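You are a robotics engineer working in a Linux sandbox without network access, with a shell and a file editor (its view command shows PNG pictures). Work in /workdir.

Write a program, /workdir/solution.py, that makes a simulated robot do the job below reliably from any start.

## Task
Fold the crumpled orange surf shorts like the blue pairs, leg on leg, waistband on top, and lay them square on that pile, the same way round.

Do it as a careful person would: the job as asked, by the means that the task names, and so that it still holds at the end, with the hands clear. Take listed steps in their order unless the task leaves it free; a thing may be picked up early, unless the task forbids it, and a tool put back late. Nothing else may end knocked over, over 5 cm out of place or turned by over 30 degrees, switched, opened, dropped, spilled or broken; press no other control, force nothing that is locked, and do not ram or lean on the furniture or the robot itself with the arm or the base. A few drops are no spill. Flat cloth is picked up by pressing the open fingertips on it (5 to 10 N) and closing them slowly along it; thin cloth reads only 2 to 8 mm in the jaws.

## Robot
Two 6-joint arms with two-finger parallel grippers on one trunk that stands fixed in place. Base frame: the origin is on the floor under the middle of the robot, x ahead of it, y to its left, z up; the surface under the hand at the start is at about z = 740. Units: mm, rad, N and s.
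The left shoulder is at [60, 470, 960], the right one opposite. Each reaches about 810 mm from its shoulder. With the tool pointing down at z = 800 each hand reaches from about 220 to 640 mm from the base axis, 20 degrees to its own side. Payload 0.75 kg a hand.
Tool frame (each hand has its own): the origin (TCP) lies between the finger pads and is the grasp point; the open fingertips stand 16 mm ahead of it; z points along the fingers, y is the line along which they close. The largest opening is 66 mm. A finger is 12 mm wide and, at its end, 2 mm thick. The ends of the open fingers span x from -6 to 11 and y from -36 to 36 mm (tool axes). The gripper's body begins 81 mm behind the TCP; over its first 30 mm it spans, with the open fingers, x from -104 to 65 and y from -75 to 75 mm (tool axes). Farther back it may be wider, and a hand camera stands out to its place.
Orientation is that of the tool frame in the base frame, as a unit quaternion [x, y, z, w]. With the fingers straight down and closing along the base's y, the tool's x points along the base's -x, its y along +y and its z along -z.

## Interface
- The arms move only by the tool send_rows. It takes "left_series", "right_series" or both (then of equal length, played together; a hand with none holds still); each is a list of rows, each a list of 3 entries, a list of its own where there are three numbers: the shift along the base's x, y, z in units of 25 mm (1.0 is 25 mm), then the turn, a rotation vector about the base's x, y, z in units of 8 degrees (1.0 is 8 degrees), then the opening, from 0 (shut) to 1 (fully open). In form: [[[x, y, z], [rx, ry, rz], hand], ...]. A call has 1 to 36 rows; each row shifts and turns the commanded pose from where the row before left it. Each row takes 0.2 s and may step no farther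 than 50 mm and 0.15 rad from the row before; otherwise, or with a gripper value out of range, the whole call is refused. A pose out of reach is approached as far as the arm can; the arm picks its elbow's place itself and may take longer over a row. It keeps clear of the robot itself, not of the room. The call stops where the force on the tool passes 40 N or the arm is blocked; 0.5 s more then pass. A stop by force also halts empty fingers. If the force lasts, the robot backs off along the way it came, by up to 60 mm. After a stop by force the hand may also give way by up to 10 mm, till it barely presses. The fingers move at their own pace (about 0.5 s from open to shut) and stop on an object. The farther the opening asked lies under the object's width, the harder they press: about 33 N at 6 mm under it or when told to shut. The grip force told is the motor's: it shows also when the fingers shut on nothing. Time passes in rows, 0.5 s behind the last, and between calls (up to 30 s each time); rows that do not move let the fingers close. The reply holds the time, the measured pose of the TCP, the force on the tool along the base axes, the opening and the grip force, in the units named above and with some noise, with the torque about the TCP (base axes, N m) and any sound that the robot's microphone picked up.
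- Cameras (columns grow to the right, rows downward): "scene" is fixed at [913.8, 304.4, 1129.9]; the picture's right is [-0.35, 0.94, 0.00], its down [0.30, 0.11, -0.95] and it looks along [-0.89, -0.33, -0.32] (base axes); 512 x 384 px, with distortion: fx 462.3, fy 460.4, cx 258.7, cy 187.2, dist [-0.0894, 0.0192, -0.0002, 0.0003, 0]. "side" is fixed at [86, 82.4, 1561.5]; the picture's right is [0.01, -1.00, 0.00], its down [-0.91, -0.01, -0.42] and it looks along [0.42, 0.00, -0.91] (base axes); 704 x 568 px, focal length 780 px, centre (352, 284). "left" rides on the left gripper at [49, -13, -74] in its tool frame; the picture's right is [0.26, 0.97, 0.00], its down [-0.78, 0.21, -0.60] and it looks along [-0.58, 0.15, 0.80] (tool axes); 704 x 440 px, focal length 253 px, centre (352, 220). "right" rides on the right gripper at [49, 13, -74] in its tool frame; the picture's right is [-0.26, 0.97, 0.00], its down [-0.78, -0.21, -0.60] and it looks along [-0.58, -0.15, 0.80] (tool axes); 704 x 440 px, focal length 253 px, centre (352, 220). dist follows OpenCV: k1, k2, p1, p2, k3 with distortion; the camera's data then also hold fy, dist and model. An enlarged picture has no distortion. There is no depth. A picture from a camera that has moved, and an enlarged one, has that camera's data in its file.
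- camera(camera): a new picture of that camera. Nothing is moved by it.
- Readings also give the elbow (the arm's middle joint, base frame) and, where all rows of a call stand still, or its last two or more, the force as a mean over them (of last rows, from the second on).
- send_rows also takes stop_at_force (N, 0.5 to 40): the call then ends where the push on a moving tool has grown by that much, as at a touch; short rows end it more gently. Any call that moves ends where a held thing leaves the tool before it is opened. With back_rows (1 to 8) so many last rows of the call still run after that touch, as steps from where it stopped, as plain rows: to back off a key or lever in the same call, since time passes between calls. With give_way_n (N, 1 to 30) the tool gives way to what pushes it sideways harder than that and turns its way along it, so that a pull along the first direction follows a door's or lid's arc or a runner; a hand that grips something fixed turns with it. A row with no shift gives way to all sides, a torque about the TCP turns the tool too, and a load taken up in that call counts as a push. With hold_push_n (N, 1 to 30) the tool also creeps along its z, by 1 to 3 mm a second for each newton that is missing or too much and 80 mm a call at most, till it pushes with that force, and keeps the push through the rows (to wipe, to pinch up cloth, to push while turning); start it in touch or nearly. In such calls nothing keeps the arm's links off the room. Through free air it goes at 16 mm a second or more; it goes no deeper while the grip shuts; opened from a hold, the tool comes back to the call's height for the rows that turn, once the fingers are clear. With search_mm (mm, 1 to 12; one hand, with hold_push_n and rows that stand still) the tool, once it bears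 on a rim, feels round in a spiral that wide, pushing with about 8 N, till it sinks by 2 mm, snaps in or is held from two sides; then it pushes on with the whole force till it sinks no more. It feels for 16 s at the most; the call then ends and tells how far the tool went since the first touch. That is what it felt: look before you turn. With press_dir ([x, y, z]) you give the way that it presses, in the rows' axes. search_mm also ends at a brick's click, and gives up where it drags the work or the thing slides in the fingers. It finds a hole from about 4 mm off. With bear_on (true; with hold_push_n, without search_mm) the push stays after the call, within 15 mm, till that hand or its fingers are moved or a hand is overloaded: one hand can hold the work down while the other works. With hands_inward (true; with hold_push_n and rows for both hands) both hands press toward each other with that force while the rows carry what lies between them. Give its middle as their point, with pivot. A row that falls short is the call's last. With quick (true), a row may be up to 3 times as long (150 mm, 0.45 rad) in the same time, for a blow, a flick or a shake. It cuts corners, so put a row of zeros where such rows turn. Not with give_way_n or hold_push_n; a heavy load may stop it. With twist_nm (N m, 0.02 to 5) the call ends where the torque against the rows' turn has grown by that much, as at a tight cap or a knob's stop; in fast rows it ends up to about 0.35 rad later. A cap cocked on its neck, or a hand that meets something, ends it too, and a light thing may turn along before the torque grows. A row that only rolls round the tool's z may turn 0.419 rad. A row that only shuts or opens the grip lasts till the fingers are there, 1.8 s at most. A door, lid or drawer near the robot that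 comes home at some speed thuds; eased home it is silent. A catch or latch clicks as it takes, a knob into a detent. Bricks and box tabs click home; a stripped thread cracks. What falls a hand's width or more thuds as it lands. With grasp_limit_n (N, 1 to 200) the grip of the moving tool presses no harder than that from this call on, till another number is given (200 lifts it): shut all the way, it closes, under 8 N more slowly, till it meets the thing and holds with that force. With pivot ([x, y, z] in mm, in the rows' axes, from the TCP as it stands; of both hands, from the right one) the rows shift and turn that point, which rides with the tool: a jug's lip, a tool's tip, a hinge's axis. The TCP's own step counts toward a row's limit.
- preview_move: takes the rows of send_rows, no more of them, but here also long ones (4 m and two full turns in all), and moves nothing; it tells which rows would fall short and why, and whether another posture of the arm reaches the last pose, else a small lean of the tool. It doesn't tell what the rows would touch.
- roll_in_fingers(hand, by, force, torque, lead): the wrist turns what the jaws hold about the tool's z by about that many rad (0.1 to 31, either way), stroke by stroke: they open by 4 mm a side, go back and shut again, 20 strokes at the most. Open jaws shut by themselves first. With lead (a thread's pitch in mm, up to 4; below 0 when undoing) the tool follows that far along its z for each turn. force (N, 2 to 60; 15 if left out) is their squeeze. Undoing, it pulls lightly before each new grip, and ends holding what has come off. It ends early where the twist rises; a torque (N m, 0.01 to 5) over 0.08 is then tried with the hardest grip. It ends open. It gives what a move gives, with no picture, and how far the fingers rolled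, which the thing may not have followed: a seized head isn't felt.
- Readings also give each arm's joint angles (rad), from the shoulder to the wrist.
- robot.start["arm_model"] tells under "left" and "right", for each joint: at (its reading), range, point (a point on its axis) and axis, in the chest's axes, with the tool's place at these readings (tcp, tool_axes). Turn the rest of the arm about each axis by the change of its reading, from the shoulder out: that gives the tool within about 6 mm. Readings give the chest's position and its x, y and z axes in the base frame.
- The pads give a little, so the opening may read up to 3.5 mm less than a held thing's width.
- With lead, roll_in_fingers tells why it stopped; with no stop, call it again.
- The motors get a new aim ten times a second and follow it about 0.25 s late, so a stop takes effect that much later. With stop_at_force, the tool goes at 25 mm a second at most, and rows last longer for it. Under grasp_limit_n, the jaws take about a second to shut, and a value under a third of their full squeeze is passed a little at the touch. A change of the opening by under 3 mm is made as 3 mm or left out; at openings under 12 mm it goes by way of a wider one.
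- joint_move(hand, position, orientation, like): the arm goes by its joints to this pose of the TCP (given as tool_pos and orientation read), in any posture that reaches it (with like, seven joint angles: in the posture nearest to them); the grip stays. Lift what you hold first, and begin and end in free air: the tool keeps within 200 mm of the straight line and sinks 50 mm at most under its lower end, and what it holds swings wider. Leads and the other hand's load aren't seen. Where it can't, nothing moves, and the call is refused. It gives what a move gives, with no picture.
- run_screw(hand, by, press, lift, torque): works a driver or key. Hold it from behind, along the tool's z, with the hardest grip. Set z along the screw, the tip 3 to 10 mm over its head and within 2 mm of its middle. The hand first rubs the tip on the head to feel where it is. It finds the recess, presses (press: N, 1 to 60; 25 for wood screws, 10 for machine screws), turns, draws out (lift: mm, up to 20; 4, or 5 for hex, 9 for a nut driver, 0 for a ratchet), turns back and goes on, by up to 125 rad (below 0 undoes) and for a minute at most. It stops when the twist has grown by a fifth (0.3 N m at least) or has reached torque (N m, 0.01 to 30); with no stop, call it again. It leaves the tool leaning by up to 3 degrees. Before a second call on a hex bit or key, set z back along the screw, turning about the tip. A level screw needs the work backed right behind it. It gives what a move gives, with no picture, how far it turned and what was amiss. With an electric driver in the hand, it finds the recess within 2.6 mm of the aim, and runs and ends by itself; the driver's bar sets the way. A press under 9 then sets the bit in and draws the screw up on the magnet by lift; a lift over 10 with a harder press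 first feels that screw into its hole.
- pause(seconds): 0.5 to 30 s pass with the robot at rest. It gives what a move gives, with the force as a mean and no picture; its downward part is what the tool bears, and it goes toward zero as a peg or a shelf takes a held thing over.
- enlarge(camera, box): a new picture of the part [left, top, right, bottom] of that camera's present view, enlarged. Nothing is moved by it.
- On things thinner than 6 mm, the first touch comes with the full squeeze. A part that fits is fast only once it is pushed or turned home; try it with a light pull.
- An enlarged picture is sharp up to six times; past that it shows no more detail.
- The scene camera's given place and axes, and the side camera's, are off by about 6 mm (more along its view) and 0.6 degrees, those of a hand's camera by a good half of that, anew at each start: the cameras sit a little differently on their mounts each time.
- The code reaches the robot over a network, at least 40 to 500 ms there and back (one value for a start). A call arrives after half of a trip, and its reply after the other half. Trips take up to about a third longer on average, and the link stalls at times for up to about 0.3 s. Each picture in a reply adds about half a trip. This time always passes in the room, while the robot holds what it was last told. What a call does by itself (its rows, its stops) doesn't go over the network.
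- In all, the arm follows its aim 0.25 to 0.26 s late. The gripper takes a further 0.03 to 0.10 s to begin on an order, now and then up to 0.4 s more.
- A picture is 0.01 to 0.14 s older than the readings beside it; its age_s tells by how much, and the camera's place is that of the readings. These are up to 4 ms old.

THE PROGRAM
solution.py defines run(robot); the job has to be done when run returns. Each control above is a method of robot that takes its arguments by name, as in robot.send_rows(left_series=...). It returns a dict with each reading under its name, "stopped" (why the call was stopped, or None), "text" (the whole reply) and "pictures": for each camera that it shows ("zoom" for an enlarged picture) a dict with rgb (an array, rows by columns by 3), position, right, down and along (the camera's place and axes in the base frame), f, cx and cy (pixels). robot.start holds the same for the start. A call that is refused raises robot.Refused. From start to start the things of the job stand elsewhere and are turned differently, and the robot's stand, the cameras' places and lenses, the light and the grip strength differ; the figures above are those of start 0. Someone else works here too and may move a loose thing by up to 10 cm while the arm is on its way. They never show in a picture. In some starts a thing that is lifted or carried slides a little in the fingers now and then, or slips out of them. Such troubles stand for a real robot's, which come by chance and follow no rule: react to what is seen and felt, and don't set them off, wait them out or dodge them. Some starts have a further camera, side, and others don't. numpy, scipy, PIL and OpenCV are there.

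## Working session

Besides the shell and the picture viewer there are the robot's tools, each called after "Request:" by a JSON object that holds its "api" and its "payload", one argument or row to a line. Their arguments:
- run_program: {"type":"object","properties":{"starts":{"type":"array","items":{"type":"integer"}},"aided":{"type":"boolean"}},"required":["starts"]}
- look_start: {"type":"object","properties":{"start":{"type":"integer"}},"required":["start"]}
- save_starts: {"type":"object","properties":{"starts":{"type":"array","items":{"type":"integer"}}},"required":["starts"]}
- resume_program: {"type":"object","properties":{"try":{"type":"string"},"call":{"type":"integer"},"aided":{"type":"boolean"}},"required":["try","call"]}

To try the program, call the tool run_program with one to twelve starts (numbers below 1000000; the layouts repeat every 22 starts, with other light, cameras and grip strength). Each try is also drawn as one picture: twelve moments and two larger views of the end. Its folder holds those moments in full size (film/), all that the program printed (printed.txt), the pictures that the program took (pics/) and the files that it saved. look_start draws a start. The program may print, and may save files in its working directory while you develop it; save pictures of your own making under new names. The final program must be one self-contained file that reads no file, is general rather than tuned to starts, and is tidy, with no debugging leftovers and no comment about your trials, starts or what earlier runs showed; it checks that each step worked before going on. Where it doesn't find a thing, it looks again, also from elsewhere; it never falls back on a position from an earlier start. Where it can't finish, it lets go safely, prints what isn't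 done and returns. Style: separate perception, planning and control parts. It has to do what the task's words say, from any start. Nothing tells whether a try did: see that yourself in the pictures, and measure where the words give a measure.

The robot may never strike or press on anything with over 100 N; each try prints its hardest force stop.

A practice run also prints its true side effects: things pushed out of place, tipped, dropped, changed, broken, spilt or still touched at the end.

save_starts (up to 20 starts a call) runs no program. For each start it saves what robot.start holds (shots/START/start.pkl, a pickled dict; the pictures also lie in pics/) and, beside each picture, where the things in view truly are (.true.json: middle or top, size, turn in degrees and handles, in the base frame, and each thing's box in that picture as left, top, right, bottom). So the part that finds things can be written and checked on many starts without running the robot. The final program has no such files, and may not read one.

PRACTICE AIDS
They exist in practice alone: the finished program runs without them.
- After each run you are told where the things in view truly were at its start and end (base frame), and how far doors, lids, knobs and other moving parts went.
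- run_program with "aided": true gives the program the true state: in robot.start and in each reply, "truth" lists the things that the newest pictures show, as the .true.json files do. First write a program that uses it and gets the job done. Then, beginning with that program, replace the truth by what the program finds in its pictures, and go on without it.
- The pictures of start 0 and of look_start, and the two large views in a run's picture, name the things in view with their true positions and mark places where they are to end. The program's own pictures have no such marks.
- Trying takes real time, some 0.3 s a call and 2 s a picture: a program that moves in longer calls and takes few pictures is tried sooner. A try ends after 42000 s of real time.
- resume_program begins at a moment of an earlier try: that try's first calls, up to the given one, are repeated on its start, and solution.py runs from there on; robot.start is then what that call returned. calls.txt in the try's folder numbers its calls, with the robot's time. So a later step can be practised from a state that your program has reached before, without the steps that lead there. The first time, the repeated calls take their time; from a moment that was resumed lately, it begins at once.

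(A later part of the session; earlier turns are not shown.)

```bash
cd /workdir && ls && ls src exp && wc -l src/* exp/j9.py exp/j11.py exp/dbg.py && cat src/a_base.py src/b_perception.py
```

```text
dry.py
dry2.py
dry3.py
dry4.py
endv.py
exp
hb.py
lastside.py
lg.py
lg2.py
mk.py
mk2.py
mkstate.py
mont.py
pics
pk.py
pm.py
rs.py
runs
seq.py
shots
solution.py
src
start0
sv.py
tmp
tools.py
tw.py
vw.py
vw2.py
exp:
dbg.py
e3.py
e4.py
e5.py
e6.py
e7.py
e8.py
j1.py
j10.py
j10b.py
j11.py
j2.py
j3.py
j4.py
j5.py
j6.py
j7.py
j8.py
j9.py
lib0.py
lib1.py
lib2.py
v1.py

src:
a_base.py
b_perception.py
c_planning.py
d_control.py
   53 src/a_base.py
  258 src/b_perception.py
  181 src/c_planning.py
  137 src/d_control.py
  174 exp/j9.py
  188 exp/j11.py
   75 exp/dbg.py
 1066 total
"""Fold the orange surf shorts leg on leg, then across, and lay them on the blue pile.

1. The left hand takes the middle of the waistband and the right hand both inner hems. Lifted
   so, the shorts fall leg on leg, and they are drawn out flat on the table.
2. Both hands take them across the hips, and lay them on the pile, legs first.
3. The right hand squares what the camera shows to be off the pile's edges.

Lengths are in mm and angles in degrees, in the base frame.
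"""
import re
from dataclasses import dataclass, field, replace
from typing import Callable

import cv2
import numpy as np
from scipy.spatial.transform import Rotation

LEFT, RIGHT = "left", "right"
HANDS = (LEFT, RIGHT)
SHOULDER = {LEFT: np.array([60.0, 470, 960]), RIGHT: np.array([60.0, -470, 960])}
TABLE = 740.0
TIP = 16.0  # from the TCP to the fingertips
WRIST = 215.7  # from the wrist to the fingertips
UP = np.array([0.0, 0, 1])


class Failed(Exception):
    """A step did not work; the message says what is not done."""


def heading(angle):
    return np.array([np.cos(np.radians(angle)), np.sin(np.radians(angle)), 0.0])


def axes_at(turn):
    """Ahead and to the left, for a thing that is turned by that much."""
    return np.array([heading(turn), heading(turn + 90)])


def angle_of(vector):
    return float(np.degrees(np.arctan2(vector[1], vector[0])))


def wrap(angle, centre=0.0):
    return (angle - centre + 180) % 360 - 180 + centre


def at_height(point, z):
    return np.array([point[0], point[1], z], float)


def flat_distance(a, b):
    return float(np.hypot(a[0] - b[0], a[1] - b[1]))


# ---------------------------------------------------------------------------- perception

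# The open fingertips in the left camera's picture (the right one's is its mirror image): the
# corner's usual pixel, its depth, the outline around it and a pixel that closes the outline.
FINGERTIPS = (
    ((270, 146), 92.7, [(-28, 3), (0, 0), (-1, 24), (-14, 46)], (-70, 70)),
    ((436, 187), 103.0, [(28, 20), (0, 0), (-11, 20), (-7, 42)], (60, 90)),
)


class View:
    """A hand camera's picture. shift and turn put right where the camera is said to be; what
    shows nearer to the robot than x = edge is not on the table."""

    def __init__(self, picture, shift=np.zeros(3), turn=np.eye(3), edge=-np.inf):
        axes = np.array([picture[name] for name in ("right", "down", "along")], float)
        self.rgb = np.asarray(picture["rgb"])
        self.position = np.array(picture["position"]) + shift @ axes
        self.axes = axes @ turn.T
        self.edge = edge
        self.focal = picture["f"]
        self.centre = np.array([picture["cx"], picture["cy"]]) - 0.5

    def pixels(self, points):
        local = (np.asarray(points) - self.position) @ self.axes.T
        return self.centre + self.focal * local[..., :2] / np.maximum(local[..., 2:], 1)

    def points(self, pixels, z):
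        """Where the rays through these pixels meet the level z."""
        rays = np.c_[(pixels - self.centre) / self.focal, np.ones(len(pixels))] @ self.axes
        return self.position + rays * (z - self.position[2]) / np.minimum(rays[:, 2:], -0.05)

    def patches(self, colour, z):
        """Labels the patches of that colour on the table; the floor tiles are orange too."""
        mask = cv2.morphologyEx(colour(self.rgb).astype(np.uint8), cv2.MORPH_OPEN, np.ones((3, 3)))
        v, u = np.nonzero(mask)
        mask[v, u] = self.points(np.c_[u, v], z)[:, 0] > self.edge
        return cv2.connectedComponents(mask, connectivity=4)[1]

    def turn_onto(self, seen, true):
        """The turn of the camera that brings the points as seen onto their true places."""
        rays = [np.asarray(points) - self.position for points in (true, seen)]
        rays = [ray / np.linalg.norm(ray, axis=1, keepdims=True) for ray in rays]
        return Rotation.align_vectors(*rays)[0].as_matrix()


def mount_shift(hand, pictures):
    """How far a hand's camera sits off its mount, in its own axes, told by the fingertips."""
    light = np.log(np.max([np.asarray(p["rgb"]).max(axis=2) for p in pictures], axis=0) + 25.0)
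    light = light.astype(np.float32)[:, ::1 if hand == LEFT else -1]
    focal, centre = pictures[0]["f"], np.array([pictures[0]["cx"], pictures[0]["cy"]])
    rows, sides = [], []
    for (u, v), depth, line, closing in FINGERTIPS:
        inside, band = np.zeros((2, 121, 121), np.uint8)
        cv2.fillPoly(inside, [np.array(line + [closing]) + 60], 1)
        cv2.polylines(band, [np.array(line) + 60], False, 1, 6)
        bright, dark = band * (1 - inside), band * inside
        kernel = (bright / bright.sum() - dark / dark.sum()).astype(np.float32)
        score = cv2.matchTemplate(light[v - 88:v + 89, u - 88:u + 89].copy(), kernel, cv2.TM_CCORR)
        offset = np.array(np.unravel_index(score.argmax(), score.shape))[::-1] - 28
        slope = ((u, v) + offset - centre) / focal
        rows += [[1, 0, -slope[0]], [0, 1, -slope[1]]]
        sides += list(-offset * depth / focal)
    shift = np.linalg.lstsq(np.array(rows), np.array(sides), rcond=None)[0]
    return shift * [1 if hand == LEFT else -1, 1, 1]


def channels(rgb):
    return np.moveaxis(cv2.GaussianBlur(rgb, (3, 3), 0).astype(np.float32) + 1, 2, 0)


def orange(rgb):
    """Pixels much redder than the wood; sunlit cloth, whose red is clipped, looks paler."""
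    red, green, blue = channels(rgb)
    ratio = green / red
    wood = ratio[(ratio > 0.62) & (ratio < 0.95) & (red > 80) & (blue < 0.9 * green)]
    limit = 0.77 * (np.median(wood) if wood.size > 1000 else 0.75)
    return (ratio < limit + 0.1 * np.clip((red - 240) / 15, 0, 1)) & (red > 75)


def blue(rgb):
    red, green, blue_ = channels(rgb)
    return (blue_ > 1.45 * red) & (blue_ > 1.15 * green) & (blue_ > 45)


def outline(view, colour, around, radius):
    """The outline, at the height of `around`, of the patch of that colour that lies there."""
    labels = view.patches(colour, around[2])
    grid = np.mgrid[-1:1:41j, -1:1:41j, 0:0:1j].reshape(3, -1).T
    u, v = view.pixels(around + radius * grid[np.linalg.norm(grid, axis=1) < 1]).astype(int).T
    within = (u >= 0) & (u < labels.shape[1]) & (v >= 0) & (v < labels.shape[0])
    votes = np.bincount(labels[v[within], u[within]], minlength=2)[1:]
    if votes.max() < 15:
        return None
    patch = (labels == 1 + votes.argmax()).astype(np.uint8)
    rim = max(cv2.findContours(patch, cv2.RETR_EXTERNAL, cv2.CHAIN_APPROX_NONE)[0], key=len)
    return view.points(rim[:, 0].astype(float), around[2])


def rim_near(view, colour, around, radius):
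    """The part of that outline within the radius, or None."""
    rim = outline(view, colour, around, radius)
    if rim is None:
        return None
    rim = rim[np.linalg.norm(rim - around, axis=1) < radius]
    return rim if len(rim) > 15 else None


def corner(rim, first, second):
    """Where the outline's tangents that face these two headings meet."""
    normals = np.array([heading(first)[:2], heading(second)[:2]])
    return at_height(np.linalg.solve(normals, (rim[:, :2] @ normals.T).max(axis=0)), rim[0, 2])


def farthest(rim, angle):
    return rim[np.argmax(rim @ heading(angle))]


def area(rim):
    return cv2.contourArea(rim[:, :2].astype(np.float32))


@dataclass(frozen=True)
class Landmark:
    """A corner of a coloured thing: the headings that its two sides face, and its height."""

    colour: Callable
    faces: tuple
    z: float

    def on(self, rim, turn):
        return corner(rim, self.faces[0] + turn, self.faces[1] + turn)

    def overall(self, view, around, radius, turn):
        rim = outline(view, self.colour, at_height(around, self.z), radius)
        return None if rim is None else self.on(rim, turn)

    def close_up(self, view, guess, turn):
        """The corner near the guess; the search follows it a little way."""
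        seen = None
        for radius in (140, 70, 70):
            rim = rim_near(view, self.colour, at_height(guess, self.z), radius)
            if rim is not None:
                guess = seen = self.on(rim, turn)
        return seen


WAIST_TIP = Landmark(orange, (60, 120), 761)
HEM_TIPS = Landmark(orange, (160, 210), 751)
PILE_NEAR = Landmark(blue, (90, 180), 764)
PILE_FAR = Landmark(blue, (0, 90), 770)


@dataclass(frozen=True)
class Heap:
    """The crumpled shorts: the waistband points to the left and the hems to the robot."""

    waist: np.ndarray
    hems: np.ndarray

    @property
    def turn(self):
        return angle_of(self.waist - self.hems) - 53


def find_heap(view, around):
    rims = [outline(view, orange, at_height(around, mark.z), 200) for mark in (WAIST_TIP, HEM_TIPS)]
    if any(rim is None for rim in rims) or not 30e3 < area(rims[0]) < 110e3:
        return None
    turn = 0.0
    for _ in range(4):
        heap = Heap(WAIST_TIP.on(rims[0], turn), HEM_TIPS.on(rims[1], turn))
        turn = heap.turn
    return heap


# The corner where the waistband is doubled over, seen from above in the heap's own axes: the
# fold, the tip and the band's upper edge; and some points around it that have to be cloth.
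BAND_CORNER = np.array([(-22, -30), (-11, -15), (0, 0), (8, -2), (18, -9), (27, -23)], float)
BAND_CLOTH = np.array([(0, -5), (0, -15), (12, -15), (-8, -17), (-28, 5), (-15, 5)], float)
BAND_HEIGHT = 33.0


def find_band_corner(view, guess, turn, reach):
    """Fits that corner to the picture's edges, within reach of the guess and at its height."""
    margin, count = 80, 4 * reach + 1  # in cells of half a millimetre
    steps = np.arange(-2 * reach - margin, 2 * reach + margin + 1) / 2
    places = guess + np.stack(np.meshgrid(steps, steps, indexing="ij"), -1) @ axes_at(turn)
    plan = cv2.remap(view.rgb, view.pixels(places).astype(np.float32), None, cv2.INTER_LINEAR,
                     borderMode=cv2.BORDER_REPLICATE)
    light = cv2.GaussianBlur(np.log(plan + 20.0), (0, 0), 1.2)
    slope = np.stack(np.gradient(light, axis=(0, 1)), -1)

    def mean_at(values, points):
        cells = np.round(2 * points + margin).astype(int)
        return np.mean([values[i:i + count, j:j + count] for i, j in cells], axis=0)

    score = 0.0
    for a, b in zip(BAND_CORNER, BAND_CORNER[1:]):
        normal = np.array([a[1] - b[1], b[0] - a[0]]) / flat_distance(a, b)
        contrast = np.minimum(np.linalg.norm(slope @ normal, axis=2), 0.08)
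        score += flat_distance(a, b) * mean_at(contrast, np.linspace(a, b, 15))
    score *= mean_at(orange(plan), BAND_CLOTH) ** 2
    i, j = np.unravel_index(score.argmax(), score.shape)
    return places[i + margin, j + margin] if score.max() > 3 else None


@dataclass(frozen=True)
class Pile:
    """The pile by the two ends of its left edge, the leg-on-leg fold."""

    near: np.ndarray
    far: np.ndarray

    @property
    def turn(self):
        return angle_of(self.far - self.near)

    @property
    def length(self):
        return flat_distance(self.near, self.far)

    def place(self, along, across, z):
        """The point that far along the left edge and that far to the right of it."""
        return at_height(self.near + along * heading(self.turn) + across * heading(self.turn - 90), z)

    def measure(self, points):
        return (points - self.near) @ np.array([heading(self.turn), heading(self.turn - 90)]).T


def find_pile(view, around):
    rims = [outline(view, blue, at_height(around, mark.z), 220) for mark in (PILE_NEAR, PILE_FAR)]
    if any(rim is None for rim in rims) or area(rims[0]) < 35e3:
        return None
    turn = 0.0
    for _ in range(4):
        pile = Pile(PILE_NEAR.on(rims[0], turn), PILE_FAR.on(rims[1], turn))
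        turn = pile.turn
    return pile


FOLD_CORNER = Landmark(orange, (90, 180), 782)
BAND_END = Landmark(orange, (15, 90), 786)


def find_packet(view, around, turn):
    """The folded shorts by the ends of their left edge, like the pile; the turn is a guess."""
    rim = outline(view, orange, at_height(around, FOLD_CORNER.z), 130)
    if rim is None:
        return None
    for _ in range(3):
        ends = [farthest(rim, turn + 135), farthest(rim, turn + 50)]
        turn = angle_of(ends[1] - ends[0])
    ends = [mark.on(rim[np.linalg.norm(rim - end, axis=1) < 55], turn)
            for mark, end in zip((FOLD_CORNER, BAND_END), ends)]
    return Pile(*ends)
```

```bash
cd /workdir && cat src/c_planning.py src/d_control.py
```

```text
# ------------------------------------------------------------------------------ planning

STRETCH = 586.0  # from the shoulder to the wrist, a little short of the arm's end
FULL_STRETCH = 594.0
LEAST_BEND = 10.0  # of the wrist; when it is straight, the forearm spins


@dataclass(frozen=True)
class Pose:
    """A hand's fingertips. At yaw 0 the fingers close along y. They lean from straight down
    by `out` away from the shoulder and by `across` to the left of that."""

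    hand: str
    tip: np.ndarray
    yaw: float
    out: float = 0.0
    across: float = 0.0
    opening: float = 1.0

    @property
    def bearing(self):
        return angle_of(self.tip - SHOULDER[self.hand])

    @property
    def axes(self):
        lean = self.out * heading(self.bearing - 90) + self.across * heading(self.bearing)
        turn = Rotation.from_rotvec(np.radians(lean)) * Rotation.from_rotvec(np.radians(self.yaw * UP))
        return turn.as_matrix() * [-1, 1, -1]

    def but(self, **changes):
        return replace(self, **changes)

    def moved(self, shift, **changes):
        return replace(self, tip=self.tip + shift, **changes)

    def leaning(self, toward, by):
        out, across, _ = by * heading(toward - self.bearing)
        return self.but(out=out, across=across)

    def pointing_at(self, point):
        way = point - self.tip
        return self.leaning(angle_of(way), np.degrees(np.arctan2(np.hypot(*way[:2]), -way[2])))

    def wrist(self, out):
        """How far out from the shoulder and how far above it the wrist is at that lean."""
        x, y, z = self.tip - SHOULDER[self.hand]
        lean = np.radians(np.hypot(out, self.across))
        per_degree = np.radians(1) * np.sinc(lean / np.pi) * WRIST
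        r = np.hypot(np.hypot(x, y) - per_degree * out, per_degree * self.across)
        return r, z + WRIST * np.cos(lean)

    def stretch(self, out):
        """The wrist's distance from the shoulder; low down, the shoulder's stop adds to it."""
        r, z = self.wrist(out)
        return np.maximum(np.hypot(r, z), np.where(z < 60, np.hypot(r - 302.3, z - 46.8) + 296, 0))

    def in_reach(self, limit=STRETCH):
        """This pose, leaning out no more than the arm needs to get there."""
        if self.stretch(self.out) <= limit:
            return self
        outs = np.arange(self.out, 125, 0.25)
        stretches = self.stretch(outs)
        return self.but(out=outs[np.argmax(stretches <= max(limit, stretches.min() + 2))])

    def reachable(self):
        pose = self.in_reach(FULL_STRETCH)
        r, z = pose.wrist(pose.out)
        forearm = np.degrees(np.arctan2(z, r) - np.arccos(min(np.hypot(r, z) / 606, 1)))
        return pose.stretch(pose.out) <= FULL_STRETCH and forearm + 90 - pose.out >= LEAST_BEND

    def level(self, roll=0.0):
        """This pose with both fingertips at one height, or the right one lower by `roll`. It
        leans along the pads to get there, and the yaw gives way to the reach."""
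        off = wrap(2 * (self.yaw - self.bearing)) / 2
        for give in np.linspace(0, off, 12):
            for lean in range(0, 53, 2):
                yaw = self.yaw - give
                way = lean * heading(self.bearing + off - give) + roll * heading(yaw + 90)
                pose = self.but(yaw=yaw).leaning(angle_of(way), np.linalg.norm(way))
                if pose.stretch(pose.out) <= STRETCH:
                    return pose
        return pose

    def toward(self, other, share):
        names = ("tip", "yaw", "out", "across", "opening")
        return self.but(**{name: (1 - share) * getattr(self, name) + share * getattr(other, name)
                           for name in names})


def pose_from_reading(reading, last):
    """The pose that the hand reads; the yaw's count of turns and the opening are from `last`."""
    axes = Rotation.from_quat(reading[last.hand + "_orientation"]).as_matrix()
    tip = np.array(reading[last.hand + "_tool_pos"]) + TIP * axes[:, 2]
    pose = last.but(tip=tip, yaw=0.0).pointing_at(tip + axes[:, 2])
    x, y, _ = pose.axes.T @ axes[:, 0]
    return pose.but(yaw=wrap(-np.degrees(np.arctan2(y, x)), last.yaw))


def row_between(start, end):
    a, b = start.axes, end.axes
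    shift = end.tip - start.tip - TIP * (b[:, 2] - a[:, 2])
    turn = np.degrees(Rotation.from_matrix(b @ a.T).as_rotvec())
    return [(shift / 25).tolist(), (turn / 8).tolist(), float(np.clip(end.opening, 0, 1))]


def steps_between(starts, ends, count, pace):
    """At least `count` steps for each hand, none longer than `pace` plain rows."""
    while True:
        steps = {hand: [] for hand in starts}
        longest = 0.0
        for hand, last in starts.items():
            limit = max(STRETCH, last.stretch(last.out), ends[hand].stretch(ends[hand].out)) + 0.01
            for i in range(1, count + 1):
                pose = starts[hand].toward(ends[hand], i / count).in_reach(limit)
                row = row_between(last, pose)
                longest = max(longest, np.linalg.norm(row[0]) / 1.98, np.linalg.norm(row[1]) / 1.06)
                steps[hand].append((pose, row))
                last = pose
        if longest <= pace:
            return steps
        count = max(count + 1, int(count * longest / pace))


@dataclass
class Grasp:
    """Where the fingers start to close, the way in to there, and how the hand shifts as they
    close. `correct` makes a better grasp from a close view, or None if it shows no cloth."""

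    pose: Pose
    way_in: np.ndarray
    rake: np.ndarray = field(default_factory=lambda: np.zeros(3))
    correct: Callable = None

    def hover(self, height):
        return self.pose.moved(-self.way_in / abs(self.way_in[2]) * height).in_reach()

    def closing(self, share, rise=0.0):
        return self.pose.moved(self.rake * share + rise * UP, opening=self.pose.opening * (1 - share))


def slanted(pose):
    """A way in along the fingers and a little sideways, which keeps the cloth in view."""
    return pose.axes[:, 2] + 0.3 * pose.axes[:, 0] - 0.3 * UP


def both_hands(middle, across, distance, left, right, tilt=0.0):
    """The two hands `distance` apart; `across` is the heading from the right to the left one."""
    half = distance / 2 * (heading(across) * np.cos(np.radians(tilt)) + UP * np.sin(np.radians(tilt)))
    return left.but(tip=middle + half, opening=0), right.but(tip=middle - half, opening=0)


# The folded shorts follow the corner that they are towed by as a trailer does. Its axle lies
# this far from that corner, in this direction from their left edge.
TRAILER_LENGTH, TRAILER_ANGLE = 190.0, 40.0


def turned(vector, angle):
    return Rotation.from_rotvec(np.radians(angle) * UP).apply(vector)


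def trailing(turn, start, end):
    """How the shorts are turned once their corner is towed from start to end."""
    off = np.radians(wrap(turn + TRAILER_ANGLE - angle_of(start - end)))
    left = 2 * np.arctan(np.tan(off / 2) * np.exp(-flat_distance(start, end) / TRAILER_LENGTH))
    return turn + np.degrees(left - off)


def plan_tow(grip, packet, middle, turn):
    """The way point and the end of the tow that brings the packet's middle and turn there."""
    arm = (grip - packet.place(packet.length / 2, 140, grip[2]))
    plans = []
    for bulge in np.linspace(-0.3, 0.3, 25):
        final = turn
        for _ in range(3):
            end = at_height(middle, grip[2]) + turned(arm, final - packet.turn)
            via = (grip + end) / 2 + bulge * turned(end - grip, 90)
            final = (final + trailing(trailing(packet.turn, grip, via), via, end)) / 2
        plans.append((abs(final - turn) + 2 * abs(bulge), bulge, via, end))
    return min(plans, key=lambda plan: plan[:2])[2:]


# ------------------------------------------------------------------------------- control


class Arms:
    """Moves the hands through poses and keeps track of where they are commanded to be."""

    def __init__(self, robot):
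        self.robot = robot
        self.reading = robot.start
        self.aim = {hand: pose_from_reading(robot.start, Pose(hand, UP, 0.0)) for hand in HANDS}
        self.mount = {hand: np.zeros(3) for hand in HANDS}
        self.table_edge = -np.inf

    def opening(self, hand):
        return self.reading[hand + "_opening"]

    def tip(self, hand):
        return pose_from_reading(self.reading, self.aim[hand]).tip

    def picture(self, hand):
        return self.robot.camera(camera=hand)["pictures"][hand]

    def look(self, hand, turn=np.eye(3)):
        return View(self.picture(hand), self.mount[hand], turn, self.table_edge)

    def move(self, *legs, quick=False):
        """Each leg is a least number of rows and the poses at its end. False if it was stopped."""
        legs = list(legs)
        for _ in range(len(legs) + 2):
            steps, owners = self._plan(legs, 2 if quick else 1)
            ended = self._play(steps, quick)
            if ended is None:
                return True
            stop = self.reading["stopped"]
            if stop and "left the tool" not in stop:
                return False
            legs = legs[owners[ended] + (not stop):]
            if not legs:
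                return True
        return False

    def _plan(self, legs, pace):
        now = {pose.hand: self.aim[pose.hand] for leg in legs for pose in leg[1:]}
        steps, owners = {hand: [] for hand in now}, []
        for number, (count, *poses) in enumerate(legs):
            ends = {**now, **{pose.hand: pose.in_reach(FULL_STRETCH) for pose in poses}}
            for hand, more in steps_between(now, ends, count, pace).items():
                steps[hand] += more
            owners += [number] * len(more)
            now = {hand: steps[hand][-1][0] for hand in now}
        return steps, owners

    def _play(self, steps, quick):
        """Sends the steps; returns the one at which the robot ended early, or None."""
        for first in range(0, len(next(iter(steps.values()))), 36):
            part = {hand: some[first:first + 36] for hand, some in steps.items()}
            series = {hand + "_series": [row for _, row in some] for hand, some in part.items()}
            self.reading = self.robot.send_rows(quick=quick, **series)
            notes = [str(note) for name, note in self.reading.items()
                     if note and (name == "stopped" or "out of reach" in name)]
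            if notes:
                number = re.search(r"row (\d+)", " ".join(notes))
                row = min([int(number.group(1)) if number else 1] + [len(s) for s in part.values()]) - 1
                for hand, some in part.items():
                    self.aim[hand] = pose_from_reading(self.reading, some[row][0])
                return first + row
            self.aim.update({hand: some[-1][0] for hand, some in part.items()})
        return None

    def lowest(self, hand):
        """The height of the lower fingertip, as read."""
        pose = pose_from_reading(self.reading, self.aim[hand])
        return pose.tip[2] - self.opening(hand) / 2 * abs(pose.axes[2, 1])

    def feel_table(self, pose):
        """Steps down from the pose till the hand stays behind; the height that it reads there."""
        self.move((3, pose))
        heights = [self.lowest(pose.hand)]
        for step in range(1, 10):
            self.move((1, pose.moved(-7 * step * UP)))
            heights.append(self.lowest(pose.hand))
            if heights[-2] - heights[-1] < 3 and heights[-1] < TABLE + 20:
                NOTE['touch'] = heights
                return (heights[-2] + heights[-1]) / 2
        return None

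    def creep(self, poses, lag=np.zeros(3)):
        """Through the poses and exactly to the last; returns how far the aim has to lead."""
        for pose in poses[:-1]:
            self.move((2, pose.moved(lag)))
            lag = lag + np.clip(pose.tip - self.tip(pose.hand), -7, 7)
        for _ in range(8):
            self.move((2, poses[-1].moved(lag)))
            error = poses[-1].tip - self.tip(poses[-1].hand)
            off = np.abs(error) > [2.2, 3, 1.6]
            if not off.any():
                break
            lag = lag + off * np.sign(error) * np.clip(np.abs(error), 3, 8)
        return lag

    def home_in(self, hand, mark, guess, turn, height=130):
        """Goes over a landmark and looks, until it is seen where it was expected."""
        for _ in range(5):
            self.move((1, Pose(hand, at_height(guess, mark.z + height) + [25, 0, 0], 0)), quick=True)
            seen = mark.close_up(self.look(hand), guess, turn)
            if seen is None or flat_distance(seen, guess) < 20:
                return seen
            guess = seen
        return None

    def close_in(self, grasps, heights=(95, 42)):
        """Comes down to the grasps in stages and corrects them by what the hands' cameras see."""
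        safe = [g.hover(heights[0] + 50) for g in grasps]
        self.move((1, *safe), (1, *[g.hover(heights[0]) for g in grasps]), quick=True)
        stage = 0
        for _ in range(5):
            better = [g.correct(self.look(g.pose.hand)) for g in grasps]
            if any(g is None for g in better):
                return None
            change = max(flat_distance(a.pose.tip, b.pose.tip) for a, b in zip(grasps, better))
            grasps = better
            if stage == 1 and change < 12:
                return grasps
            stage = 0 if change > 50 else 1
            self.move((1, *[g.hover(heights[stage] + 45) for g in grasps]),
                      (2, *[g.hover(heights[stage]) for g in grasps]))
        return None

    def pinch(self, grasps):
        """From a hover: down, and slowly shut. What the arms trail by is made up for."""
        grasps = [replace(g, pose=g.pose.moved(np.clip(
            self.aim[g.pose.hand].tip - self.tip(g.pose.hand), -8, 8) * [1, 1, 0])) for g in grasps]
        shutting = [(min(1, i / 6), 2 * (i % 2)) for i in range(1, 10)] + [(1, 5)]
        return self.move((2, *[g.hover(12) for g in grasps]), (2, *[g.pose for g in grasps]),
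                         *[(1, *[g.closing(*stage) for g in grasps]) for stage in shutting])
```

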